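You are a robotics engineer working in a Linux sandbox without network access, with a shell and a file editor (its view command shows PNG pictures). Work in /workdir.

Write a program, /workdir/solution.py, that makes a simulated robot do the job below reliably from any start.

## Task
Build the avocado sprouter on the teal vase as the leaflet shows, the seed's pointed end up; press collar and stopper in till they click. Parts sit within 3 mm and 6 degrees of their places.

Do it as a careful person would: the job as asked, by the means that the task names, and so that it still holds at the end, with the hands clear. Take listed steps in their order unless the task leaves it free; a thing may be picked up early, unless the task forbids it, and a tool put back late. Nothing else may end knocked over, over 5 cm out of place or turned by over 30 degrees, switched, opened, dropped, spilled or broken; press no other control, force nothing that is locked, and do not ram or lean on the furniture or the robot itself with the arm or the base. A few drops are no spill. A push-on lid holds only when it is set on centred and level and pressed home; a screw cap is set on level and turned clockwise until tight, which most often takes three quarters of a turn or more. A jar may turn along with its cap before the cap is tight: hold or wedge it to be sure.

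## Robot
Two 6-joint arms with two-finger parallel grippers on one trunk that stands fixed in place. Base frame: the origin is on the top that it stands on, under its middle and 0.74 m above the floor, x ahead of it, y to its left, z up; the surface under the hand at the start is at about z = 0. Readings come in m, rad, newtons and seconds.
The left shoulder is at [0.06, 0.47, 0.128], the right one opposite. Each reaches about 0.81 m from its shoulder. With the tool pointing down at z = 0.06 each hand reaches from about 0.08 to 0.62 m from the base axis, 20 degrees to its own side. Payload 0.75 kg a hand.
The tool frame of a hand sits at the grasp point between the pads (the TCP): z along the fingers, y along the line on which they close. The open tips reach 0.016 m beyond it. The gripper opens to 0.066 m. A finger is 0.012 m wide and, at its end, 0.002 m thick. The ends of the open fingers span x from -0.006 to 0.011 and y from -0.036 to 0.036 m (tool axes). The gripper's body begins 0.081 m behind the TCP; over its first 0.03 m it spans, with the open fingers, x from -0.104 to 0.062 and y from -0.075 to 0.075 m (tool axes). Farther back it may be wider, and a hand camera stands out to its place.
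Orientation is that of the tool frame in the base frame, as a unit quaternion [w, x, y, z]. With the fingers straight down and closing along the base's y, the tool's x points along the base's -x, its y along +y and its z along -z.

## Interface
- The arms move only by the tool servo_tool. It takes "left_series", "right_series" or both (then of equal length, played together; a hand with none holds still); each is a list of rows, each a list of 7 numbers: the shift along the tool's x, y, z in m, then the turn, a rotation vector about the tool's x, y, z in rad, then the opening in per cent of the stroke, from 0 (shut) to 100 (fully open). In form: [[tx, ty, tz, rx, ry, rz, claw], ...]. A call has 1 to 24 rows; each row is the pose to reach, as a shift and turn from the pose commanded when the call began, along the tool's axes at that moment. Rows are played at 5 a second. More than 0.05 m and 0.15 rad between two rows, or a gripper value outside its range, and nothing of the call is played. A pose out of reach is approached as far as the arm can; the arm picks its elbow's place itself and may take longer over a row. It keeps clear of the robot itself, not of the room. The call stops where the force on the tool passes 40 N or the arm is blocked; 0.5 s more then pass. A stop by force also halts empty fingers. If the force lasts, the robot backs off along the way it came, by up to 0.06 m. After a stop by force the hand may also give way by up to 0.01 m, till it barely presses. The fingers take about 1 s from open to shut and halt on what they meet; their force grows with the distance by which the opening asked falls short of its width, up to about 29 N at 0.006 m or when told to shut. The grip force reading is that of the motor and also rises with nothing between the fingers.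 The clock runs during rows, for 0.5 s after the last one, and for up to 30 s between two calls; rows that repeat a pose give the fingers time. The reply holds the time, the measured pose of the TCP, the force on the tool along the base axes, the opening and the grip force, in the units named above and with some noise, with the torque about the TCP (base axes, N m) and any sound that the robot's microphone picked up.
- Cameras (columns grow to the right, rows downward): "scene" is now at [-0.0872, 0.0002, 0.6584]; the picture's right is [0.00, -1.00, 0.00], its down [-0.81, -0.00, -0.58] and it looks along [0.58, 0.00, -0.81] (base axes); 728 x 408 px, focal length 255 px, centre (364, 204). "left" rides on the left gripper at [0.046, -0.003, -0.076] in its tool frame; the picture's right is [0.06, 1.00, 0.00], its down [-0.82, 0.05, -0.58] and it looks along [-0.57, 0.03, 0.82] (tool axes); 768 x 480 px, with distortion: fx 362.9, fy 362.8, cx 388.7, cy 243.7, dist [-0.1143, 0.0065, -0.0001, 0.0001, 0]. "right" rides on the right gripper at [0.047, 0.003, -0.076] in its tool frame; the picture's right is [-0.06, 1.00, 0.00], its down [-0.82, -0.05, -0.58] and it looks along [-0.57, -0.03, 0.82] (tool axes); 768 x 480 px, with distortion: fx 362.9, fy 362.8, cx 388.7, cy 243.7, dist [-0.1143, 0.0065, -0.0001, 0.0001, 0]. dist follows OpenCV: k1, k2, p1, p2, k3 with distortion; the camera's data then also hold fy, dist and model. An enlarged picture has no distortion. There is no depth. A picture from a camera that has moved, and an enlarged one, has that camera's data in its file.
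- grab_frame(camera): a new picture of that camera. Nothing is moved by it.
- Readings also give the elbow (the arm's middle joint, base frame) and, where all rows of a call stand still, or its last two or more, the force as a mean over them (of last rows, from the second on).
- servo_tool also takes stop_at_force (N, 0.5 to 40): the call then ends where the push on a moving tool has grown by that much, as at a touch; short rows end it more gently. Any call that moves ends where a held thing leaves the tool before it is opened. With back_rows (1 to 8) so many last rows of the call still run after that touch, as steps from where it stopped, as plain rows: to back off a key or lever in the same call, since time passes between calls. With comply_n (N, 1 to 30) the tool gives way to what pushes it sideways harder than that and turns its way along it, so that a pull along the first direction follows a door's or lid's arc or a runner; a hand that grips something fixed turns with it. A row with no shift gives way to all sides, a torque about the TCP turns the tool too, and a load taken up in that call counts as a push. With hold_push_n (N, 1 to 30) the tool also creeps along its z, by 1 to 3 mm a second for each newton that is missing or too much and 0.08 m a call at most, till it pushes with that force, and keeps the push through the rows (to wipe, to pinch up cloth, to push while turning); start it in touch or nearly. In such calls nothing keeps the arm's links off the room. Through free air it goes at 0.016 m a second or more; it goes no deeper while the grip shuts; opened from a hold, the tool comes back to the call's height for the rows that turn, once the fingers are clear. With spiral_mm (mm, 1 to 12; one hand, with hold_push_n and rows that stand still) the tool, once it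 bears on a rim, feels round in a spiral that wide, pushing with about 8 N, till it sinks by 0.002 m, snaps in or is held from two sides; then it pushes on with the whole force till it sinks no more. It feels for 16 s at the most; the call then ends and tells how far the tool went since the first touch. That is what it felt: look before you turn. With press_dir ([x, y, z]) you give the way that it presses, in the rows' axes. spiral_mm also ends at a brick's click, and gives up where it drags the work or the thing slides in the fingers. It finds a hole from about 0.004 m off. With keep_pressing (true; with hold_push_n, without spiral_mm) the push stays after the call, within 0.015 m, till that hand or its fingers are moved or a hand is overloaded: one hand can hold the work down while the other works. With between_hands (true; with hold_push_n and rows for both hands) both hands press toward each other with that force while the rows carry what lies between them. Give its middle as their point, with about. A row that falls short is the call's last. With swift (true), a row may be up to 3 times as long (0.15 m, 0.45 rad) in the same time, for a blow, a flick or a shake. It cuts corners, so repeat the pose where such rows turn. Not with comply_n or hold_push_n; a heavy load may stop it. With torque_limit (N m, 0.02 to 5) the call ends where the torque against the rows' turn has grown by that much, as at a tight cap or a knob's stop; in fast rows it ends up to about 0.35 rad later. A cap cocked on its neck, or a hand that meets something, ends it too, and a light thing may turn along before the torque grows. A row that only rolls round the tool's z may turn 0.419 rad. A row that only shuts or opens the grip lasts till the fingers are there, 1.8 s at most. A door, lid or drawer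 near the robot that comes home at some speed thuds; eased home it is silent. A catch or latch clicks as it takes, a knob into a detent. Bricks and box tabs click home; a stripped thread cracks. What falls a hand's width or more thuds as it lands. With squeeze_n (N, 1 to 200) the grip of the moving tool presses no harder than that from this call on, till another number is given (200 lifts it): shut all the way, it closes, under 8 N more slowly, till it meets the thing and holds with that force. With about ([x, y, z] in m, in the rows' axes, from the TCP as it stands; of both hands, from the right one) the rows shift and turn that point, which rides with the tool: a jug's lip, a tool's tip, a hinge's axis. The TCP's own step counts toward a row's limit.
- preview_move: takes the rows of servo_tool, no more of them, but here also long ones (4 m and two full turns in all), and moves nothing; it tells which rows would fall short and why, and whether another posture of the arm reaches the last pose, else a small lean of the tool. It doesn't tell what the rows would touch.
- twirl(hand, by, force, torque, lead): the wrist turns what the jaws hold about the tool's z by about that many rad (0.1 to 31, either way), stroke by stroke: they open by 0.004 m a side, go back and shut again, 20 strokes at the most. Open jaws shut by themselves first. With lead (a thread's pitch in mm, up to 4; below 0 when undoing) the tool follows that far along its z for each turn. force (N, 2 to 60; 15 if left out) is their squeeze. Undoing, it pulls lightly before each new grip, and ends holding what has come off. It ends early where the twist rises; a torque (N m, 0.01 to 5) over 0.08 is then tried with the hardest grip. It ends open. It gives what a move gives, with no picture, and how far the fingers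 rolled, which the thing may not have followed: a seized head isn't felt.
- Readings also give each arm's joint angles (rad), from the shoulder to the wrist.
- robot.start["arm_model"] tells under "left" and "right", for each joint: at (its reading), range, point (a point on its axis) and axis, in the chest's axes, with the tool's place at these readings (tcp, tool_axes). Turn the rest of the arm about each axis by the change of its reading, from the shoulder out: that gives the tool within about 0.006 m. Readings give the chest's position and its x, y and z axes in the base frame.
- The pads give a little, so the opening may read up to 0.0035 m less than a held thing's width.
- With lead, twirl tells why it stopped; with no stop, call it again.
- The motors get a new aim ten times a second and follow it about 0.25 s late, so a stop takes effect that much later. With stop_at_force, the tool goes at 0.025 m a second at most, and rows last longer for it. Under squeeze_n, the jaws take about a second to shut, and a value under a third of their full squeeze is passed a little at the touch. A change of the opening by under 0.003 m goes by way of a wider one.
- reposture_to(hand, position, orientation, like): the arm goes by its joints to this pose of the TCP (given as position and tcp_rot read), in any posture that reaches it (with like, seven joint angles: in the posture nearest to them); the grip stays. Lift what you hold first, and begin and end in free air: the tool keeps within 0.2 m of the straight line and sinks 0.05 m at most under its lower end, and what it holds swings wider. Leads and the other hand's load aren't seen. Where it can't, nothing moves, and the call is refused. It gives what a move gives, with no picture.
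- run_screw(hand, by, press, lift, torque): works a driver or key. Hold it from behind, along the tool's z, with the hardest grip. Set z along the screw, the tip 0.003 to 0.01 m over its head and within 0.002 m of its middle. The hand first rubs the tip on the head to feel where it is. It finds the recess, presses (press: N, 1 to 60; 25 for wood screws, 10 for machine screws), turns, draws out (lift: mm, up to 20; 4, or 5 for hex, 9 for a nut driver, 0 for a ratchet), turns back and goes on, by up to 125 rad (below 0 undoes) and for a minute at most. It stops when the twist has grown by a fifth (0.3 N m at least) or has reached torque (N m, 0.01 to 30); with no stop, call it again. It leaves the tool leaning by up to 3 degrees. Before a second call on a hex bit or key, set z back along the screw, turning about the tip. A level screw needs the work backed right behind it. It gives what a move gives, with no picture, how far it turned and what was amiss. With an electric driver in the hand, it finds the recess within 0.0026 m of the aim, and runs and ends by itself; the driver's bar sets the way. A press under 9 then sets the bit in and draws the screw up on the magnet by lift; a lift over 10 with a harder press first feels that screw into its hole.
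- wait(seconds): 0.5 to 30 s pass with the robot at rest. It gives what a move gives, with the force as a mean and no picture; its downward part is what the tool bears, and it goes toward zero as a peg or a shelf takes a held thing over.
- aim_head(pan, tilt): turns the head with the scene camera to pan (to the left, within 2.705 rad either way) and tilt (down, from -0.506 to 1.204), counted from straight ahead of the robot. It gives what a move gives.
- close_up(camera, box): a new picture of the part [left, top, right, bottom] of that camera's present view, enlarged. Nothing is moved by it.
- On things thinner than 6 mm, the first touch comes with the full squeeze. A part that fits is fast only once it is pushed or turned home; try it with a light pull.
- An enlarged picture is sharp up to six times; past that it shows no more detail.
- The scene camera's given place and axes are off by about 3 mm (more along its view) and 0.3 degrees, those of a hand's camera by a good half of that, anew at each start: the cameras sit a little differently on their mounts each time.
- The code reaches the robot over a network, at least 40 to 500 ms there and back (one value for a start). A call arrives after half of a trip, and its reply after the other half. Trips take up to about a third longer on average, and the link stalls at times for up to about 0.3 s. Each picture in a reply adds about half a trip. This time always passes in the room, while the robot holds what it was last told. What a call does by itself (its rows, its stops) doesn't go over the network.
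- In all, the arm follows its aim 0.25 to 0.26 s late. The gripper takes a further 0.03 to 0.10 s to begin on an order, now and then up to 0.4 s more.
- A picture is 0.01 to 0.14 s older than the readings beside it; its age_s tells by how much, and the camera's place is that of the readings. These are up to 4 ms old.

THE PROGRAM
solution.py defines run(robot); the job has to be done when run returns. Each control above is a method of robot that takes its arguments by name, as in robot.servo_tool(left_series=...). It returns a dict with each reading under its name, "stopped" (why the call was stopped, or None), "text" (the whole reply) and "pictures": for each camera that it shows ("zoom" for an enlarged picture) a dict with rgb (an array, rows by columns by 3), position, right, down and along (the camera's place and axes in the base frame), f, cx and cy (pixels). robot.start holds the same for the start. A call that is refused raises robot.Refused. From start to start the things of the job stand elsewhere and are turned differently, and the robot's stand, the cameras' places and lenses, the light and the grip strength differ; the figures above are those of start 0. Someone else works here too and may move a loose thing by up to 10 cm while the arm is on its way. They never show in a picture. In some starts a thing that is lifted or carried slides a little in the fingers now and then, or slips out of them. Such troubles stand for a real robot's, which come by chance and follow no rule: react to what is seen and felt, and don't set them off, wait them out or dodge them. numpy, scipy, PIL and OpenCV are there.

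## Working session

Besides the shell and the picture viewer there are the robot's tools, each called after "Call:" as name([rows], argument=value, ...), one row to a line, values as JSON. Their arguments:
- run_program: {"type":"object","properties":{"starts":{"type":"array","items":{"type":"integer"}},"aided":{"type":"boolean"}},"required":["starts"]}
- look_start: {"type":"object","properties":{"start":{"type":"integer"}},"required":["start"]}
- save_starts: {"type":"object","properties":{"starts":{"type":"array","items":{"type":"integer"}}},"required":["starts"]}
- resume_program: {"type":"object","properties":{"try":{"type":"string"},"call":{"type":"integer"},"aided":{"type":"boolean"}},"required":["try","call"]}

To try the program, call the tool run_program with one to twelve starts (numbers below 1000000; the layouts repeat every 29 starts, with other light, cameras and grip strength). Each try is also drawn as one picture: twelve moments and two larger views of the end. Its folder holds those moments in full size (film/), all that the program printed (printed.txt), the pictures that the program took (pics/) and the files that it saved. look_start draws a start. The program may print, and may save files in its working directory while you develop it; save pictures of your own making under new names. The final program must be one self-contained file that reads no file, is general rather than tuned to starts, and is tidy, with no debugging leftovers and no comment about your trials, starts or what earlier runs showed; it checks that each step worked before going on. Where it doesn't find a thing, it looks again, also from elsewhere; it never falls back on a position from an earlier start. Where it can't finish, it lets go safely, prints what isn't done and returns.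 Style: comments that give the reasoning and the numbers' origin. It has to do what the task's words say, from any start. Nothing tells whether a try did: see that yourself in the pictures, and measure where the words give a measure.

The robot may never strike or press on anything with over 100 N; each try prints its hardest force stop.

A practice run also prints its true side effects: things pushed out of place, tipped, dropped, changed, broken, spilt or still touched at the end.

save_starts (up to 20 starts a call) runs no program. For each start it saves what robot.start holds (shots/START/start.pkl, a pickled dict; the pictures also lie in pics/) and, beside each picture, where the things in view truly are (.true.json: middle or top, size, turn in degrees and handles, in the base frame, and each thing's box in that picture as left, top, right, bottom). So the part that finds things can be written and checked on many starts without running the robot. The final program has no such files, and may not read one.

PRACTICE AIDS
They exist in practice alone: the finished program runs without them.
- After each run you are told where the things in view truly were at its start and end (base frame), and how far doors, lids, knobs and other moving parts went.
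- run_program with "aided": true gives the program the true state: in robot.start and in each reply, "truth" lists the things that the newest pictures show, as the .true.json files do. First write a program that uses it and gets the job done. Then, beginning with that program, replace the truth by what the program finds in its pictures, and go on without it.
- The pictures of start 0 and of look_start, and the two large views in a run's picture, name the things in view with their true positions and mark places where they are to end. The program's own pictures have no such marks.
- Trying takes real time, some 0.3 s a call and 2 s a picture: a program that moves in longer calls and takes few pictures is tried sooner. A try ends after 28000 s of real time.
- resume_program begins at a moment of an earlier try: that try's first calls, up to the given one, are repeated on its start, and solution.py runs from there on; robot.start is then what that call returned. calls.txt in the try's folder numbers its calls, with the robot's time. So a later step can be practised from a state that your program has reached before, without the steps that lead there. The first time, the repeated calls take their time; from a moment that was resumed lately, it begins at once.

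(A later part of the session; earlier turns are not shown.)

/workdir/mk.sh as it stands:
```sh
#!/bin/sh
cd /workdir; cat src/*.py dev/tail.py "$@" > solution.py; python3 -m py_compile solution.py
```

```bash
cd /workdir && ./mk.sh && grep -c . solution.py && sed -n 1400,1790p dev/final_a.py
```

```text
1971
    R = about_z(best[1])
    local = points @ R - [best[2], 0, 0]
    ends = np.percentile(local[(local[:, 0] > 0) & (local[:, 0] < 0.02), 1], [1, 99])
    return R @ [best[2] - 3 * MM, ends.mean(), 0], R


def open_table(plan, room):
    """The part of the plan that neither the robot nor any thing found so far covers."""
    free = off_robot(plan, room.arms) & (plan.cells[..., 0] < WALL_AHEAD) \
        & (plan.cells[..., 1] > WALL_RIGHT)
    outlines = [body.surface() for body in room.bodies.values()]
    if room.leaflet is not None:
        run = LEAFLET_TOP / np.tan(LEAFLET_SLOPE)
        corners = [(x, side * LEAFLET_WIDTH / 2, z) for x, z in ((0, 0), (run, LEAFLET_TOP))
                   for side in (-1.04, 1.04)]
        outlines.append(room.leaflet[0] + corners @ room.leaflet[1].T)
    for points in outlines:
        free &= ~grown(plan.covered(points), 6)
    return free


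def find_tray(plan, free):
    """The rectangle of the tray's size that has the most edge along all four of its sides."""
    shade = cv2.resize(plan.log.mean(2), None, fx=0.5, fy=0.5, interpolation=cv2.INTER_AREA)
    slopes = np.dstack(np.gradient(shade)) * free[::2, ::2, None]
    size, (tall, wide) = shade.shape[::-1], np.int32((TRAY_HALF - 2 * MM) / (2 * MM))
    best = (0.02, None)  # bare wood gives about half of this
    for angle in np.arange(-90, 90, 2.0):
        warp = cv2.getRotationMatrix2D((size[0] / 2, size[1] / 2), angle, 1)
        warp[1, 2] += (size[0] - size[1]) / 2
        turned = cv2.warpAffine(slopes, warp, (size[0],) * 2)[..., ::-1] @ np.float32(warp[:, :2].T)
        edges = np.minimum(np.abs(turned), 0.08)
        upright = cv2.blur(edges[..., 0], (3, 2 * tall))
        level = cv2.blur(edges[..., 1], (2 * wide, 3))
        sides = [np.roll(upright, wide, 1), np.roll(upright, -wide, 1),
                 np.roll(level, tall, 0), np.roll(level, -tall, 0)]
        _, score, _, at = cv2.minMaxLoc(np.abs(np.prod(sides, 0)) ** 0.25)
        if score > best[0]:
            column, row = cv2.invertAffineTransform(warp) @ [*at, 1]
            middle = np.r_[MAP_LOW + (2 * np.array([row, column]) + 0.5) * MM, 0]
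            best = (score, (middle, about_z(-angle * DEG)))
    return best[1]


def resting(shape, view, pixel, room, axis=UP):
    """The part at rest with this axis and with its middle at this pixel."""
    height = shape.height / 2 if abs(axis[2]) > 0.5 else shape.radius
    middle = on_plane(view.p, view.rays(pixel), height)
    middle = on_plane(view.p, view.rays(pixel), height + room.floor(middle))
    return Body(shape, middle - axis * shape.height / 2, axis)


def spots(plan, shape, room):
    """The pixels where the part's middle may be, the likeliest first."""
    free = open_table(plan, room)
    if shape in TINTS:
        evidence = np.float32(tinted(plan, shape) & free)
    else:
        # The collar is what has edges much sharper than the grain and is nothing else.
        free &= np.abs(room.beyond_tray(plan.cells) + 2 * MM) > 10 * MM
        slope = length(np.dstack(np.gradient(blur(plan.log.mean(2), 0.8))))
        evidence = np.float32(np.clip((slope - 0.02) / 0.03, 0, 1) * free)
    width = (int(1.6 * shape.radius / MM) | 1,) * 2
    for _ in range(3):
        _, share, _, pixel = cv2.minMaxLoc(cv2.blur(cv2.blur(evidence, width), width))
        if share < 0.05:
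            return
        yield pixel
        cv2.circle(evidence, pixel, width[0], 0, -1)


# ------------------------------------------------------------------ looking round

# Reach, height, yaw off the arm's line and pitch for calibration, and the least turn of the
# waist outwards. They set each joint well apart and keep the camera steeply over the grain.
CALIBRATION_POSES = ((0.30, 0.16, 0, -25, -15), (0.26, 0.14, 20, -25, -85),
                     (0.34, 0.19, -60, -20, -85), (0.44, 0.12, 55, -10, -85),
                     (0.52, 0.10, 0, 12, -85))
# Reach and turn of the waist from which a hand sees what the head cannot.
LOOKOUTS = ((0.30, -80), (0.44, -60), (0.44, -35), (0.34, -5))
# The ways in which a part that has not gone into its seat may lean.
LEANINGS = np.concatenate([heading(np.arange(ways) * 2 * np.pi / ways) * angle * DEG for angle, ways
                           in ((0, 1), (11, 6), (24, 8), (42, 10), (64, 12), (88, 12))])


class Scout:
    """Keeps the room's picture of the table up to date."""

    def __init__(self, link):
        self.link = link
        self.arms = [Arm(link, "left"), Arm(link, "right")]
        self.room = Room(self.arms)
        self.calibration = self.overview = None

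    def go(self, arm, goal, wary=False):
        """Move to the true joints goal; a wary arm looks again before it comes down."""
        arm.bend()
        across, down, speed = self.room.route(arm, goal)
        if wary:
            arm.follow(across, speed)
            self.confirm(arm)
            arm.follow(down, speed / 2)
        else:
            arm.follow(np.r_[across, down], speed)

    def park(self, arm):
        if np.abs(arm.joints - PARKED).max() > 0.15:
            self.go(arm, PARKED)

    def zoom(self, points):
        """The head's enlarged picture of these points."""
        pixels = self.overview.project(np.array(points))
        low = np.clip(pixels.min(0), 0, self.overview.size - 20)
        high = np.clip(pixels.max(0), low + 20, self.overview.size)
        return self.calibration.correct(self.link.picture("scene", [*low, *high]))

    def zoom_on(self, *bodies):
        points = np.concatenate([body.surface() for body in bodies])
        margin = self.overview.R @ [0.045, 0.045, 0]
        return self.zoom(np.r_[points - margin, points + margin])

    def confirm(self, arm=None):
        """Make sure that all that the head or this hand can see is still where it was."""
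        room = self.room
        things = [room.pile(), *room.loose()]
        view = self.zoom_on(*things)
        cameras = [(view, self.zoom_on)]
        if arm is not None:
            points, radii = room.balls(arm, arm.joints, arm.width, arm.load)
            for point, pixel, radius in zip(points, view.project(points), radii + 15 * MM):
                cv2.circle(view.open, np.int32(np.clip(pixel, -9999, 9999)),
                           int(radius * view.scale(point)), 0, -1)
            cameras.append((arm.look(), arm.look_at))
        for thing in things:
            others, scores = [other for other in things + room.loads() if other is not thing], []
            for view, enlarge in cameras:
                if max(scores, default=0) < FOUND and thing.share_seen(view, others) > 0.8:
                    scores.append(fit(thing, [view], 2 * MM, DEG, others=others).score)
                    if scores[-1] < FOUND:
                        closer = enlarge(thing)
                        scores.append(refit(thing, [closer], MM, DEG, [0 * UP], others).score)
            if max(scores, default=1) < FOUND:
                raise Setback(f"the {thing.shape.name} is no longer where it was")

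    def recognise(self, guess, view, reach):
        """How a loose part lies near the guess: the way of resting that fits the view best."""
        shape = guess.shape
        others, pixel = self.room.near(shape, guess.middle), view.project(guess.middle)
        # The seed cannot stand on its point.
        ends = [UP, -UP] if shape in PARTS and shape is not SEED else [UP]
        sides = heading(np.arange(36) * 10 * DEG) if shape in PARTS else []
        guesses = slide([resting(shape, view, pixel, self.room, axis) for axis in (*ends, *sides)],
                        view, reach, others)
        guesses[len(ends):] = sorted(guesses[len(ends):], key=score_of)[-4:]
        found = []
        for body in guesses + ([guess] if guess.score else []):
            # A part may stand a few degrees aslant, with its rim on the tray's.
            lean = np.array([3, 3, 0] if abs(body.axis[2]) > 0.5 else [4, 4, 10]) * DEG
            body = fit(body, [view], np.array([2, 2, 0.7]) * MM, lean, others=others)
            found.append(vouched(body, view, others))
        return max(found, key=lambda body: body.score + 0.05 * (body.axis[2] > 0.5))

    def on_pile(self, shape, view):
        """How the part sits at its seat, going by this view."""
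        seat = self.room.seat(shape)
        others = self.room.near(shape, seat.p)
        return vouched(refit(seat, [view], 1.5 * MM, 2 * DEG, LEANINGS, others), view, others)

    def take_stock(self, view):
        """Note which parts are on the vase still, and whether the next one is perched there."""
        room = self.room
        while room.built and self.on_pile(room.built[-1], view).score < 0.7 * FOUND:
            del room.bodies[room.built.pop()]
        for shape in filter(room.lacks, PARTS[len(room.built):][:1]):
            body = self.on_pile(shape, view)
            if body.score > 1.4 * FOUND:  # the pile's own edges flatter the score
                room.enter(body)

    def search(self, plan, enlarge):
        """Look in a plan for all that is not found yet; enlarge gives a closer picture."""
        room = self.room
        # Each thing that is found is left out of the search for the fainter ones after it.
        for shape in filter(room.lacks, (VASE, CRADLE, STOPPER, SEED, DOME, COLLAR)):
            for pixel in spots(plan, shape, room):
                forms = [Pile(room.built), VASE] if shape is VASE and room.built else [shape]
                guess = resting(forms[0], plan, pixel, room)
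                view = enlarge(guess)
                body = max((self.recognise(Body(form, guess.p), view, 25 * MM) for form in forms),
                           key=score_of)
                if body.score > FOUND:
                    room.enter(body)
                    if shape is VASE:
                        room.enter(room.pile())
                        self.take_stock(view)
                    break

    def survey(self):
        """Find the leaflet, the tray, the vase and the loose parts with the head."""
        room = self.room
        plan = stitch([self.zoom([[x, y, 0] for x in xs for y in ys])
                       for xs in ((-0.09, 0.22), (0.2, 0.7))
                       for ys in ((-0.64, -0.28), (-0.3, 0.12), (0.1, 0.54))])
        # Between the two arms' feet most of what the head sees is table.
        middle = level_grid([0.05, -0.3], (30, 65), 10 * MM).reshape(-1, 3)
        plan.wood = self.calibration.wood["scene"] = wood_tint(plan, middle)
        room.bodies = {}
        room.leaflet = find_leaflet(plan, off_robot(plan, self.arms))
        room.tray = find_tray(plan, open_table(plan, room))
        self.search(plan, self.zoom_on)
        return plan

    def look_round(self):
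        """Let the hands look from other sides for whatever the head has not found."""
        room = self.room
        for arm in self.arms[::-1]:
            for reach, waist in LOOKOUTS:
                yaw = np.sign(arm.shoulder[1]) * waist * DEG
                q = arm.inverse(arm.shoulder * [1, 1, 0] + heading(yaw) * reach + 0.2 * UP,
                                hand_axes(yaw, -12 * DEG))
                able = arm.calibrated and not arm.load and room.admits(arm, q, 0.03)
                if able and any(map(room.lacks, (VASE, *PARTS))):
                    arm.opening = STROKE
                    self.go(arm, q)
                    plan = stitch([arm.look()])
                    plan.wood = self.calibration.wood[arm.side]
                    self.search(plan, arm.look_at)
            self.park(arm)

    def over_grain(self, arm, reach, height, yaw, pitch, waist):
        """The joints for a calibration pose, with the waist turned to where it sees bare wood."""
        bearings = np.sign(arm.shoulder[1]) * np.arange(waist, 11, 5) * DEG
        postures = arm.inverse(arm.shoulder * [1, 1, 0] + heading(bearings) * reach + height * UP,
                               hand_axes(bearings + yaw * DEG, pitch * DEG))
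        postures = postures[self.room.admits(arm, postures, 0.04)]
        view, bare, wood = arm.mask_fingers(arm.lens), self.calibration.bare, []
        for view.p, view.R in zip(*arm.camera(arm.read_joints(postures))):
            wood.append(np.sum(view.shows(bare) & (length(bare - view.p) < 1.4 * view.p[2])))
        # The first bearings lead over the middle of the table, where the work is.
        return postures[np.argmax(np.array(wood) >= 0.7 * max(wood))] if wood else None

    def calibrate(self, arm):
        """Show the hand's camera the grain from several postures, if need be again from higher."""
        sighted = arm.sight_fingers()
        for rise, enough in ((0.0, 5), (0.06, 4)):
            for reach, height, *angles in CALIBRATION_POSES:
                q = self.over_grain(arm, reach, height + rise, *angles)
                if q is not None and self.calibration.learnt(arm) < enough:
                    with suppress(Setback):  # the other postures will do
                        self.go(arm, q)
                        sighted = sighted or arm.sight_fingers()
                        self.calibration.learn(arm, arm.look())
        self.park(arm)

    def begin(self):
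        """Raise the arms, find everything and calibrate the hands."""
        self.calibration = Calibration(self.arms)
        for arm in self.arms:
            arm.adopt(0 * ARM_DOUBT)
            arm.bend()
            # The hand rises before it swings aside, but the upper arm leans no farther back
            # than upright for that, or its elbow would meet the wall.
            lift = np.clip(arm.joints[1], 0, 0.3)
            arm.follow([arm.joints - [0, lift, 0, 0, 0, 0], PARKED])
        self.link.call("aim_head", pan=0.0, tilt=1.1)
        self.overview = self.link.picture("scene")
        room, plan = self.room, self.survey()
        # The table top ends in the shade, a little short of the right wall.
        table = open_table(plan, room) & (plan.cells[..., 1] > WALL_RIGHT + 0.04)
        self.calibration.chart(plan, table & (room.beyond_tray(plan.cells) > 15 * MM))
        for arm in self.arms:
            self.calibrate(arm)
        for place in [body.p for body in room.bodies.values()] + \
                [thing[0] for thing in (room.tray, room.leaflet) if thing]:
            place += self.calibration.drift(place)
        for arm in self.arms:
            arm.calibrated = self.calibration.learnt(arm) >= 3
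        self.look_round()


# ------------------------------------------------------------------ choosing grips

YAWS = np.arange(24) * np.pi / 12
PITCHES = np.arange(-50, 56, 7.5) * DEG
ROLLS = np.arange(-45, 46, 15) * DEG
BEST_PITCH = 10 * DEG  # the camera sees down on the work, and a little under the held part
PITCH_SCOPE = 19 * DEG  # farther from that, the seat's rim leaves the picture

Move = namedtuple("Move", "cost arm R load target")


def jaws_for(shape):
    return min(STROKE, 2 * shape.radius + 16 * MM)


def held(shape, axis):
    """The part between the pads, with this axis in the tool frame."""
    height = TIP_HEIGHTS[shape] + ((PAD - FINGER[:2]) @ axis).max()
    return Body(shape, PAD - axis * height, axis)


def grip_place(body, R):
    """Where the TCP goes to take the body with the tool's axes R."""
    return body.p - R @ held(body.shape, R.T @ body.axis).p


def standoff(shape):
    """How far back along the fingers the hand is clear of a part."""
    return max(35 * MM, shape.height - TIP_HEIGHTS[shape] + 12 * MM)


def lift_over(room, target):
    """How high over its target a part's foot is clear of all that it goes into or over."""
    tops = [body.at(body.shape.height)[2] for body in room.bodies.values()
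            if body.shape is not target.shape and length((body.p - target.p)[:2]) < 15 * MM]
    return max(tops, default=target.p[2]) - target.p[2]


def strain(room, arm, p, R, shape, away):
    """What each hand pose costs, together with the pose that lies away from it."""
    cost = 0
    for place in (p, p + away):
        q = arm.inverse(place, R)
        gaps, leeway = room.ball_gaps(arm, q, jaws_for(shape), skip=[shape]), arm.leeway(q)
        crowding = (np.maximum(1 - gaps / (15 * MM), 0) ** 2).sum(-1) \
            + 30 * np.maximum(1 - room.guard_gap(arm, q) / (20 * MM), 0) ** 2
        cost = cost + np.where((gaps.min(-1) > 0.4 * MM) & (leeway > 0.05),
                               0.1 * crowding + 0.05 / np.maximum(leeway, 0.05)
                               + 0.2 * q[..., 3] ** 2 + 0.04 * q[..., 5] ** 2, np.inf)
    for place, axes in room.shunned:
        # The trace of the turn between two sets of axes is over 2.8 within 25 degrees.
        cost = cost + 0.7 * (length(p - place) < 15 * MM) * ((R * axes).sum((-1, -2)) > 2.8)
    return cost


def best_setting(room, arm, load, target):
    """Cost and tool axes of the best way to set a held part at the target."""
    R = hand_axes(0.0, 0.0)
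    if target.axis[2] > 0.5:
        R, spins = swing(R @ load.axis, target.axis) @ R, about_z(YAWS)
    else:
        level = unit(R @ load.axis * [1, 1, 0])
        R, spins = swing(R @ load.axis, level) @ R, about_z([bearing(target.axis) - bearing(level)])
    lean = abs(np.arctan2(R[0, 2], -R[2, 2]) - BEST_PITCH)
    blind = max(lean - PITCH_SCOPE, 0) * (target.p[2] > VASE.height / 2)
    R = spins @ R
    # A part that sits too deep in the fingers may sink its last 2.5 mm by itself.
    costs = strain(room, arm, target.middle - R @ load.middle + 2.5 * MM * UP, R, load.shape,
                   UP * (lift_over(room, target) + 20 * MM + slippage(load.shape)))
    return costs.min() + 2 * lean ** 2 + 50 * blind, R[np.argmin(costs)]


def grips(room, arm, body):
    """Cost and tool axes of the best grip for each way that the part can sit in the hand."""
    # The fingers close across the part's axis, and the hand may stand anywhere round that.
    if abs(body.axis[2]) > 0.7:
        yaws, spins = [0.0], swing(np.sign(body.axis[2]) * UP, body.axis) @ about_z(YAWS)
    else:
        yaws, spins = [bearing(body.axis), bearing(-body.axis)], turn(np.outer(ROLLS, body.axis))
    for yaw in yaws:
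        for pitch in PITCHES:
            R = spins @ hand_axes(yaw, pitch)
            places = np.array([grip_place(body, axes) for axes in R])
            costs = strain(room, arm, places, R, body.shape, -R[..., 2] * standoff(body.shape))
            if np.isfinite(costs.min()):
                yield costs.min(), R[np.argmin(costs)]


def free_spots(room, shape):
    """A few clear places on the table that both hands reach, the roomiest first."""
    spots = level_grid([0.1, -0.2], (16, 18), 0.02).reshape(-1, 3)
    spots = spots[room.beyond_tray(spots) > shape.radius + 15 * MM]
    # The gripper is some 4 cm wider at the height of the vase than a part is at its foot.
    space = np.minimum(room.gaps(spots + 0.02 * UP, [shape]),
                       room.gaps(spots + 0.1 * UP, [shape]) - 0.04)
    reach = np.max([length((spots - arm.shoulder)[:, :2]) for arm in room.arms], 0)
    worth = np.where(space > shape.radius + 8 * MM, np.minimum(space, 0.08) - 0.5 * reach, -9)
    for _ in range(4):
        if worth.max() > -9:
            spot = spots[np.argmax(worth)]
            worth[length(spots - spot) < 0.07] = -9
            yield spot


def holds_on(room, body):
    """The ways to take a loose part, as moves that have no target yet."""
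    return [Move(cost, arm, R, held(body.shape, R.T @ body.axis), None)
            for arm in room.arms if arm.calibrated for cost, R in grips(room, arm, body)]


def plan_move(room, holds, seat):
    """The best move of a part with one of these holds: to its seat or, where none serves for
```

Call:
run_program(starts=[205,213,207,217,218,219,220,221,222,223,224,225])

```text
start 205: the program ran to its end; ended at 583 s after 305 calls; force stops 0; side effects: none; picture: runs/063_start205/film.png
truly, at the start (base frame, m): sprouting vase middle [0.204, 0.077, 0.056], turned 73.0 degrees; seed cradle middle [0.184, -0.033, 0.01], turned -63.0 degrees; avocado seed middle [0.417, -0.289, 0.022], turned 138.0 degrees; glass dome middle [0.246, -0.398, 0.042], turned 156.0 degrees; cork collar middle [0.257, -0.22, 0.016], turned 124.0 degrees; vent stopper middle [0.101, -0.18, 0.012], turned -116.0 degrees; sprouter leaflet middle [0.504, 0.031, 0.133], turned -93.0 degrees; sprouter parts tray middle [0.222, -0.22, 0.007], turned -90.0 degrees
truly, at the end (base frame, m): sprouting vase middle [0.158, 0.099, 0.056], turned 76.0 degrees; seed cradle middle [0.159, 0.1, 0.126], turned -64.0 degrees; avocado seed middle [0.16, 0.101, 0.145], turned -178.0 degrees; glass dome middle [0.159, 0.1, 0.167], turned 125.0 degrees; cork collar middle [0.158, 0.099, 0.115], turned 153.0 degrees; vent stopper middle [0.159, 0.1, 0.211], turned -119.0 degrees
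[56] Setback: the vase is no longer where it was
[69] collar right 0.95 pitch 17 [0.159 0.098 0.104]
[99]    heard snap stopped None
[106] cradle left 0.62 pitch 10 [0.161 0.098 0.116]
[142] seed right 0.89 pitch 17 [0.162 0.099 0.123]
[188] dome right 1.21 pitch 25 [0.161 0.099 0.125]
[207]   regrip
[214] dome right 1.23 pitch 25 [0.161 0.099 0.125]
[261] stopper left 1.12 pitch 25 [0.162 0.1   0.2  ]
[299]    heard snap stopped None
The sprouter is built.

start 213: the program ran to its end; ended at 516 s after 280 calls; force stops 0; side effects: none; picture: runs/063_start213/film.png
truly, at the start (base frame, m): sprouting vase middle [0.205, 0.017, 0.056], turned -178.0 degrees; seed cradle middle [0.087, -0.148, 0.01], turned 98.0 degrees; avocado seed middle [0.32, -0.12, 0.027], turned -18.0 degrees; glass dome middle [0.241, -0.396, 0.042], turned 143.0 degrees; cork collar middle [0.327, 0.117, 0.011], turned 151.0 degrees; vent stopper middle [0.375, -0.291, 0.012], turned -8.0 degrees; sprouter leaflet middle [0.527, 0.023, 0.133], turned -83.0 degrees; sprouter parts tray middle [0.272, -0.22, 0.007], turned -90.0 degrees
truly, at the end (base frame, m): sprouting vase middle [0.205, 0.017, 0.056], turned -178.0 degrees; seed cradle middle [0.205, 0.016, 0.126], turned 98.0 degrees; avocado seed middle [0.205, 0.016, 0.145], turned -33.0 degrees; glass dome middle [0.205, 0.015, 0.167], turned 172.0 degrees; cork collar middle [0.205, 0.017, 0.115], turned 121.0 degrees; vent stopper middle [0.205, 0.015, 0.211], turned 72.0 degrees
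[51] collar left 0.66 pitch 9 [0.203 0.016 0.104]
[86] press
[95]    heard snap stopped None
[98] cradle right 0.71 pitch 11 [0.207 0.016 0.118]
[137] seed right 0.71 pitch 11 [0.206 0.016 0.122]
[179] dome right 0.67 pitch 10 [0.206 0.016 0.125]
[218] stopper right 1.31 pitch 18 [0.205 0.015 0.199]
[233] Setback: the fingers did not close on the stopper
[243] stopper right 1.06 pitch 17 [0.205 0.016 0.199]
[274]    heard snap stopped None
The sprouter is built.

start 207: the program ran to its end; ended at 859 s after 445 calls; force stops 0; side effects: none; picture: runs/063_start207/film.png
truly, at the start (base frame, m): sprouting vase middle [0.312, 0.149, 0.056], turned 12.0 degrees; seed cradle middle [0.13, -0.237, 0.01], turned -45.0 degrees; avocado seed middle [0.424, 0.025, 0.022], turned 170.0 degrees; glass dome middle [0.319, -0.335, 0.042], turned 80.0 degrees; cork collar middle [0.381, -0.195, 0.016], turned -136.0 degrees; vent stopper middle [0.396, -0.277, 0.017], turned -151.0 degrees; sprouter parts tray middle [0.322, -0.17, 0.007], turned -90.0 degrees; sprouter leaflet middle [0.608, -0.065, 0.133], turned -86.0 degrees
truly, at the end (base frame, m): sprouting vase middle [0.312, 0.149, 0.056], turned 12.0 degrees; seed cradle middle [0.311, 0.149, 0.126], turned 15.0 degrees; avocado seed middle [0.311, 0.149, 0.145], turned 153.0 degrees; glass dome middle [0.312, 0.15, 0.167], turned 161.0 degrees; cork collar middle [0.312, 0.149, 0.115], turned -63.0 degrees; vent stopper middle [0.312, 0.15, 0.211], turned -50.0 degrees
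[54] collar right 2.07 pitch 10 [0.16 0.   0.  ]
[88] collar left 0.65 pitch 9 [0.303 0.148 0.104]
[123] press
[133]    heard snap stopped None
[137] cradle right 2.08 pitch 3 [0.16 0.   0.  ]
[153]   regrip
[154]    heard None stopped stopped in row 1 (right hand): the held thing left the tool; the commanded pose is now the measured one
[154] Setback: the right arm was stopped: stopped in row 1 (right hand): the held thing left the tool; the commanded pose is now the measured one
[169] cradle right 2.1 pitch 2 [0.16 0.   0.  ]
[207] cradle left 0.58 pitch 9 [0.304 0.148 0.117]
[246] seed left 0.64 pitch 18 [0.306 0.15  0.122]
[289] dome right 1.62 pitch 10 [0.16 0.   0.  ]
[322] dome left 0.28 pitch 9 [0.307 0.15  0.125]
[362] stopper right 2.32 pitch 10 [0.16 0.   0.  ]
[396] stopper left 0.7 pitch 9 [0.307 0.15  0.199]
[429] press
[438]    heard snap, pop stopped None
[441]    heard snap stopped None
The sprouter is built.

start 217: the program ran to its end; ended at 627 s after 312 calls; force stops 0; side effects: none; picture: runs/063_start217/film.png
truly, at the start (base frame, m): sprouting vase middle [0.287, 0.084, 0.056], turned 162.0 degrees; seed cradle middle [0.146, -0.09, 0.01], turned -89.0 degrees; avocado seed middle [0.232, -0.338, 0.022], turned -133.0 degrees; glass dome middle [0.405, -0.011, 0.042], turned 152.0 degrees; cork collar middle [0.434, -0.096, 0.011], turned 87.0 degrees; vent stopper middle [0.22, -0.192, 0.012], turned 180.0 degrees; sprouter parts tray middle [0.322, -0.17, 0.007], turned -78.0 degrees; sprouter leaflet middle [0.598, 0.06, 0.133], turned -88.0 degrees
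truly, at the end (base frame, m): sprouting vase middle [0.287, 0.084, 0.056], turned 162.0 degrees; seed cradle middle [0.286, 0.084, 0.126], turned -74.0 degrees; avocado seed middle [0.286, 0.085, 0.145], turned -30.0 degrees; glass dome middle [0.285, 0.085, 0.167], turned 152.0 degrees; cork collar middle [0.287, 0.084, 0.115], turned 118.0 degrees; vent stopper middle [0.285, 0.085, 0.211], turned -107.0 degrees
[54] collar right 0.97 pitch 25 [0.286 0.084 0.104]
[90]    heard snap stopped None
[97] cradle left 0.64 pitch 17 [0.286 0.084 0.116]
[138] seed right 1.35 pitch 24 [0.286 0.084 0.123]
[186] dome left 0.38 pitch 18 [0.286 0.084 0.125]
[229] stopper right 2.18 pitch 3 [ 0.12 -0.06  0.  ]
[261] stopper left 0.71 pitch 9 [0.285 0.085 0.199]
[298] press
[306]    heard snap, pop stopped None
[308]    heard snap stopped None
The sprouter is built.

start 218: the program ran to its end; ended at 600 s after 320 calls; force stops 0; side effects: none; picture: runs/063_start218/film.png
truly, at the start (base frame, m): sprouting vase middle [0.375, 0.06, 0.056], turned 18.0 degrees; seed cradle middle [0.214, -0.012, 0.01], turned 117.0 degrees; avocado seed middle [0.122, -0.117, 0.022], turned 85.0 degrees; glass dome middle [0.421, -0.057, 0.042], turned -90.0 degrees; cork collar middle [0.312, -0.375, 0.011], turned 84.0 degrees; vent stopper middle [0.46, -0.284, 0.012], turned -139.0 degrees; sprouter parts tray middle [0.322, -0.22, 0.007], turned -90.0 degrees; sprouter leaflet middle [0.582, -0.024, 0.133], turned -90.0 degrees
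truly, at the end (base frame, m): sprouting vase middle [0.375, 0.06, 0.056], turned 18.0 degrees; seed cradle middle [0.374, 0.06, 0.126], turned 132.0 degrees; avocado seed middle [0.373, 0.062, 0.145], turned 129.0 degrees; glass dome middle [0.373, 0.06, 0.167], turned -121.0 degrees; cork collar middle [0.375, 0.06, 0.115], turned 69.0 degrees; vent stopper middle [0.373, 0.06, 0.211], turned -79.0 degrees; sprouter parts tray middle [0.322, -0.22, 0.007], turned -90.0 degrees
[55] collar right 1.37 pitch 25 [0.372 0.059 0.104]
[91]    heard snap stopped None
[99] cradle left 0.65 pitch 17 [0.376 0.06  0.117]
[138] seed left 0.67 pitch 18 [0.376 0.059 0.122]
[188] dome left 0.81 pitch 25 [0.376 0.06  0.125]
[215]    heard pop stopped None
[233]    heard snap stopped None
[238] stopper right 2.16 pitch 10 [0.24 0.   0.  ]
[273] stopper left 0.78 pitch 17 [0.375 0.06  0.199]
[309] press
[317]    heard snap stopped None
The sprouter is built.

start 219: the program ran to its end; ended at 548 s after 314 calls; force stops 0; side effects: none; picture: runs/063_start219/film.png
truly, at the start (base frame, m): sprouting vase middle [0.166, 0.046, 0.056], turned -44.0 degrees; seed cradle middle [0.261, -0.251, 0.015], turned 45.0 degrees; avocado seed middle [0.358, -0.26, 0.022], turned -91.0 degrees; glass dome middle [0.173, -0.381, 0.042], turned 75.0 degrees; cork collar middle [0.073, -0.167, 0.011], turned -3.0 degrees; vent stopper middle [0.037, -0.234, 0.012], turned -9.0 degrees; sprouter parts tray middle [0.222, -0.22, 0.007], turned -90.0 degrees; sprouter leaflet middle [0.501, -0.075, 0.133], turned -94.0 degrees
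truly, at the end (base frame, m): sprouting vase middle [0.166, 0.046, 0.056], turned -44.0 degrees; seed cradle middle [0.166, 0.046, 0.126], turned 76.0 degrees; avocado seed middle [0.166, 0.046, 0.145], turned -61.0 degrees; glass dome middle [0.166, 0.045, 0.167], turned 44.0 degrees; cork collar middle [0.166, 0.046, 0.115], turned -13.0 degrees; vent stopper middle [0.166, 0.045, 0.211], turned 35.0 degrees
[54] collar right 0.78 pitch 10 [0.159 0.046 0.104]
[92] press
[103]    heard snap stopped None
[108] cradle right 0.73 pitch 10 [0.16  0.047 0.117]
[147] seed right 0.7 pitch 9 [0.161 0.046 0.122]
[193] dome right 2.41 pitch -20 [ 0.26 -0.04  0.  ]
[229] dome left 0.33 pitch 17 [0.161 0.046 0.125]
[270] stopper right 1.18 pitch 17 [0.162 0.046 0.199]
[306]    heard snap stopped None
The sprouter is built.

start 220: the program ran to its end; ended at 676 s after 360 calls; force stops 0; side effects: none; picture: runs/063_start220/film.png
truly, at the start (base frame, m): sprouting vase middle [0.306, 0.083, 0.056], turned -33.0 degrees; seed cradle middle [0.098, -0.246, 0.01], turned 176.0 degrees; avocado seed middle [0.209, -0.135, 0.022], turned 94.0 degrees; glass dome middle [0.342, -0.251, 0.047], turned 78.0 degrees; cork collar middle [0.344, -0.09, 0.016], turned 124.0 degrees; vent stopper middle [0.264, -0.329, 0.012], turned 28.0 degrees; sprouter parts tray middle [0.322, -0.17, 0.007], turned -90.0 degrees; sprouter leaflet middle [0.587, -0.038, 0.133], turned -97.0 degrees
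truly, at the end (base frame, m): sprouting vase middle [0.306, 0.083, 0.056], turned -33.0 degrees; seed cradle middle [0.306, 0.082, 0.126], turned 72.0 degrees; avocado seed middle [0.306, 0.082, 0.145], turned 79.0 degrees; glass dome middle [0.306, 0.083, 0.167], turned 122.0 degrees; cork collar middle [0.306, 0.083, 0.115], turned 139.0 degrees; vent stopper middle [0.306, 0.083, 0.211], turned 88.0 degrees
[53] collar left 0.88 pitch 17 [0.299 0.085 0.104]
[98] press
[107]    heard snap stopped None
[111] cradle right 1.38 pitch 25 [0.301 0.085 0.118]
[158] seed left 1.08 pitch 18 [0.3   0.084 0.123]
[209] dome right 1.62 pitch 10 [0.16 0.   0.  ]
[240] dome left 0.29 pitch 10 [0.301 0.084 0.126]
[275] stopper right 2.15 pitch 2 [ 0.14 -0.08  0.  ]
[308] stopper left 0.72 pitch 16 [0.301 0.084 0.2  ]
[346] press
[354]    heard snap, pop stopped None
[356]    heard snap stopped None
[357]    heard pop stopped None
[358]    heard snap stopped None
The sprouter is built.

start 221: the program ran to its end; ended at 702 s after 335 calls; force stops 0; side effects: none; picture: runs/063_start221/film.png
truly, at the start (base frame, m): sprouting vase middle [0.336, 0.157, 0.056], turned -152.0 degrees; seed cradle middle [0.446, -0.279, 0.01], turned -174.0 degrees; avocado seed middle [0.391, -0.007, 0.022], turned -116.0 degrees; glass dome middle [0.347, -0.257, 0.047], turned 6.0 degrees; cork collar middle [0.356, -0.118, 0.016], turned -90.0 degrees; vent stopper middle [0.153, -0.148, 0.012], turned -137.0 degrees; sprouter parts tray middle [0.322, -0.17, 0.007], turned -90.0 degrees; sprouter leaflet middle [0.582, 0.011, 0.133], turned -90.0 degrees
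truly, at the end (base frame, m): sprouting vase middle [0.336, 0.157, 0.056], turned -152.0 degrees; seed cradle middle [0.337, 0.158, 0.126], turned -69.0 degrees; avocado seed middle [0.337, 0.156, 0.145], turned -102.0 degrees; glass dome middle [0.337, 0.158, 0.167], turned 71.0 degrees; cork collar middle [0.336, 0.157, 0.115], turned -74.0 degrees; vent stopper middle [0.337, 0.158, 0.211], turned -107.0 degrees
[54] collar left 1.04 pitch 25 [0.338 0.159 0.104]
[95] press
[104]    heard snap stopped None
[107] cradle right 1.94 pitch 10 [0.16 0.   0.  ]
[138] cradle left 0.56 pitch 9 [0.34  0.162 0.117]
[177] seed left 0.64 pitch 18 [0.34  0.162 0.122]
[223] dome right 1.59 pitch 10 [0.16 0.   0.  ]
[253] dome left 0.29 pitch 9 [0.34  0.162 0.124]
[293] stopper left 0.85 pitch 25 [0.341 0.162 0.2  ]
[329]    heard snap stopped None
The sprouter is built.

start 222: the program ran to its end; ended at 719 s after 389 calls; force stops 0; side effects: none; picture: runs/063_start222/film.png
truly, at the start (base frame, m): sprouting vase middle [0.208, 0.058, 0.056], turned -178.0 degrees; seed cradle middle [0.3, -0.342, 0.01], turned -123.0 degrees; avocado seed middle [0.394, -0.308, 0.022], turned 164.0 degrees; glass dome middle [0.376, 0.127, 0.042], turned 157.0 degrees; cork collar middle [0.277, -0.099, 0.016], turned -167.0 degrees; vent stopper middle [0.159, -0.335, 0.012], turned -10.0 degrees; sprouter leaflet middle [0.533, -0.086, 0.133], turned -91.0 degrees; sprouter parts tray middle [0.272, -0.17, 0.007], turned -90.0 degrees
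truly, at the end (base frame, m): sprouting vase middle [0.208, 0.058, 0.056], turned -178.0 degrees; seed cradle middle [0.208, 0.057, 0.126], turned -79.0 degrees; avocado seed middle [0.206, 0.058, 0.145], turned -136.0 degrees; glass dome middle [0.207, 0.057, 0.167], turned 127.0 degrees; cork collar middle [0.208, 0.058, 0.115], turned -151.0 degrees; vent stopper middle [0.207, 0.057, 0.211], turned 33.0 degrees
[51] collar right 0.75 pitch 17 [0.208 0.058 0.103]
[97] press
[108]    heard snap stopped None
[113] cradle right 0.8 pitch 10 [0.21  0.058 0.118]
[150] seed right 0.76 pitch 18 [0.209 0.058 0.123]
[198] dome left 0.29 pitch 11 [0.209 0.059 0.125]
[235] stopper right 10.5 pitch -43 [ 0.132 -0.08   0.013]
[265] ["right hand out of reach, approached as far as the arm can: row 7 (row 7: the arm would meet the robot's body; short by 0.006 m and 0.0 rad)"]
[265] Setback: the right arm was stopped: out of reach
[276] stopper right 3.94 pitch -42 [0.36 0.02 0.  ]
[285] Setback: the stopper is no longer where it was
[302] stopper right 10.84 pitch 17 [0.094 0.01  0.013]
[338] stopper left 0.86 pitch 24 [0.208 0.058 0.199]
[378] press
[386]    heard snap stopped None
The sprouter is built.

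start 223: the program ran to its end; ended at 469 s after 269 calls; force stops 0; side effects: none; picture: runs/063_start223/film.png
truly, at the start (base frame, m): sprouting vase middle [0.223, 0.042, 0.056], turned 128.0 degrees; seed cradle middle [0.316, -0.076, 0.015], turned -54.0 degrees; avocado seed middle [0.391, -0.001, 0.022], turned -70.0 degrees; glass dome middle [0.23, -0.348, 0.042], turned 82.0 degrees; cork collar middle [0.364, 0.079, 0.011], turned 73.0 degrees; vent stopper middle [0.477, -0.23, 0.012], turned 33.0 degrees; sprouter parts tray middle [0.322, -0.17, 0.007], turned -90.0 degrees; sprouter leaflet middle [0.58, 0.027, 0.133], turned -91.0 degrees
truly, at the end (base frame, m): sprouting vase middle [0.223, 0.042, 0.056], turned 128.0 degrees; seed cradle middle [0.223, 0.041, 0.126], turned -70.0 degrees; avocado seed middle [0.223, 0.042, 0.145], turned -85.0 degrees; glass dome middle [0.223, 0.041, 0.167], turned 82.0 degrees; cork collar middle [0.223, 0.042, 0.115], turned 58.0 degrees; vent stopper middle [0.223, 0.041, 0.211], turned 77.0 degrees
[52] collar left 0.64 pitch 10 [0.219 0.041 0.104]
[88] press
[97]    heard snap stopped None
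[100] cradle right 0.76 pitch 10 [0.223 0.041 0.118]
[143] seed left 0.64 pitch 17 [0.223 0.041 0.123]
[187] dome right 0.84 pitch 18 [0.223 0.041 0.126]
[228] stopper right 0.89 pitch 18 [0.223 0.04  0.199]
[262]    heard snap stopped None
The sprouter is built.

start 224: the program ran to its end; ended at 640 s after 321 calls; force stops 0; side effects: none; picture: runs/063_start224/film.png
truly, at the start (base frame, m): sprouting vase middle [0.287, 0.048, 0.056], turned 90.0 degrees; seed cradle middle [0.16, -0.125, 0.01], turned -170.0 degrees; avocado seed middle [0.43, -0.056, 0.022], turned 112.0 degrees; glass dome middle [0.371, -0.197, 0.047], turned -109.0 degrees; cork collar middle [0.356, -0.118, 0.016], turned -90.0 degrees; vent stopper middle [0.238, -0.324, 0.012], turned -118.0 degrees; sprouter parts tray middle [0.322, -0.17, 0.007], turned -90.0 degrees; sprouter leaflet middle [0.609, 0.109, 0.133], turned -91.0 degrees
truly, at the end (base frame, m): sprouting vase middle [0.287, 0.048, 0.056], turned 90.0 degrees; seed cradle middle [0.287, 0.048, 0.126], turned -154.0 degrees; avocado seed middle [0.287, 0.049, 0.145], turned 127.0 degrees; glass dome middle [0.287, 0.047, 0.167], turned -80.0 degrees; cork collar middle [0.287, 0.048, 0.115], turned -13.0 degrees; vent stopper middle [0.287, 0.047, 0.211], turned -159.0 degrees
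[53] collar right 0.94 pitch 17 [0.285 0.051 0.103]
[102] press
[111]    heard snap stopped None
[115] cradle left 0.72 pitch 17 [0.288 0.052 0.118]
[158] seed right 0.77 pitch 18 [0.289 0.052 0.123]
[208] dome right 0.74 pitch 25 [0.288 0.052 0.125]
[252] stopper right 1.5 pitch 26 [0.288 0.052 0.2  ]
[291] press
[301]    heard snap, pop stopped None
[302]    heard snap stopped None
[304]    heard pop stopped None
[304] press
[316]    heard snap stopped None
The sprouter is built.

start 225: the program ran to its end; ended at 515 s after 291 calls; force stops 0; side effects: none; picture: runs/063_start225/film.png
truly, at the start (base frame, m): sprouting vase middle [0.297, 0.068, 0.056], turned -42.0 degrees; seed cradle middle [0.449, 0.072, 0.01], turned 94.0 degrees; avocado seed middle [0.446, -0.189, 0.022], turned 123.0 degrees; glass dome middle [0.252, -0.319, 0.042], turned 172.0 degrees; cork collar middle [0.355, -0.084, 0.016], turned -117.0 degrees; vent stopper middle [0.355, -0.333, 0.012], turned -30.0 degrees; sprouter parts tray middle [0.322, -0.17, 0.007], turned -90.0 degrees; sprouter leaflet middle [0.609, -0.027, 0.133], turned -93.0 degrees
truly, at the end (base frame, m): sprouting vase middle [0.297, 0.068, 0.056], turned -42.0 degrees; seed cradle middle [0.297, 0.069, 0.126], turned 78.0 degrees; avocado seed middle [0.298, 0.069, 0.145], turned 152.0 degrees; glass dome middle [0.297, 0.069, 0.167], turned 156.0 degrees; cork collar middle [0.297, 0.068, 0.115], turned -130.0 degrees; vent stopper middle [0.297, 0.069, 0.211], turned -59.0 degrees
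[54] collar right 0.9 pitch 17 [0.295 0.067 0.104]
[96] press
[105]    heard snap stopped None
[111] cradle left 0.63 pitch 17 [0.298 0.068 0.118]
[149] seed right 0.99 pitch 18 [0.298 0.068 0.123]
[192] dome right 1.63 pitch 25 [0.298 0.069 0.125]
[235] stopper right 1.92 pitch 25 [0.298 0.069 0.2  ]
[274] press
[286]    heard snap stopped None
The sprouter is built.
```

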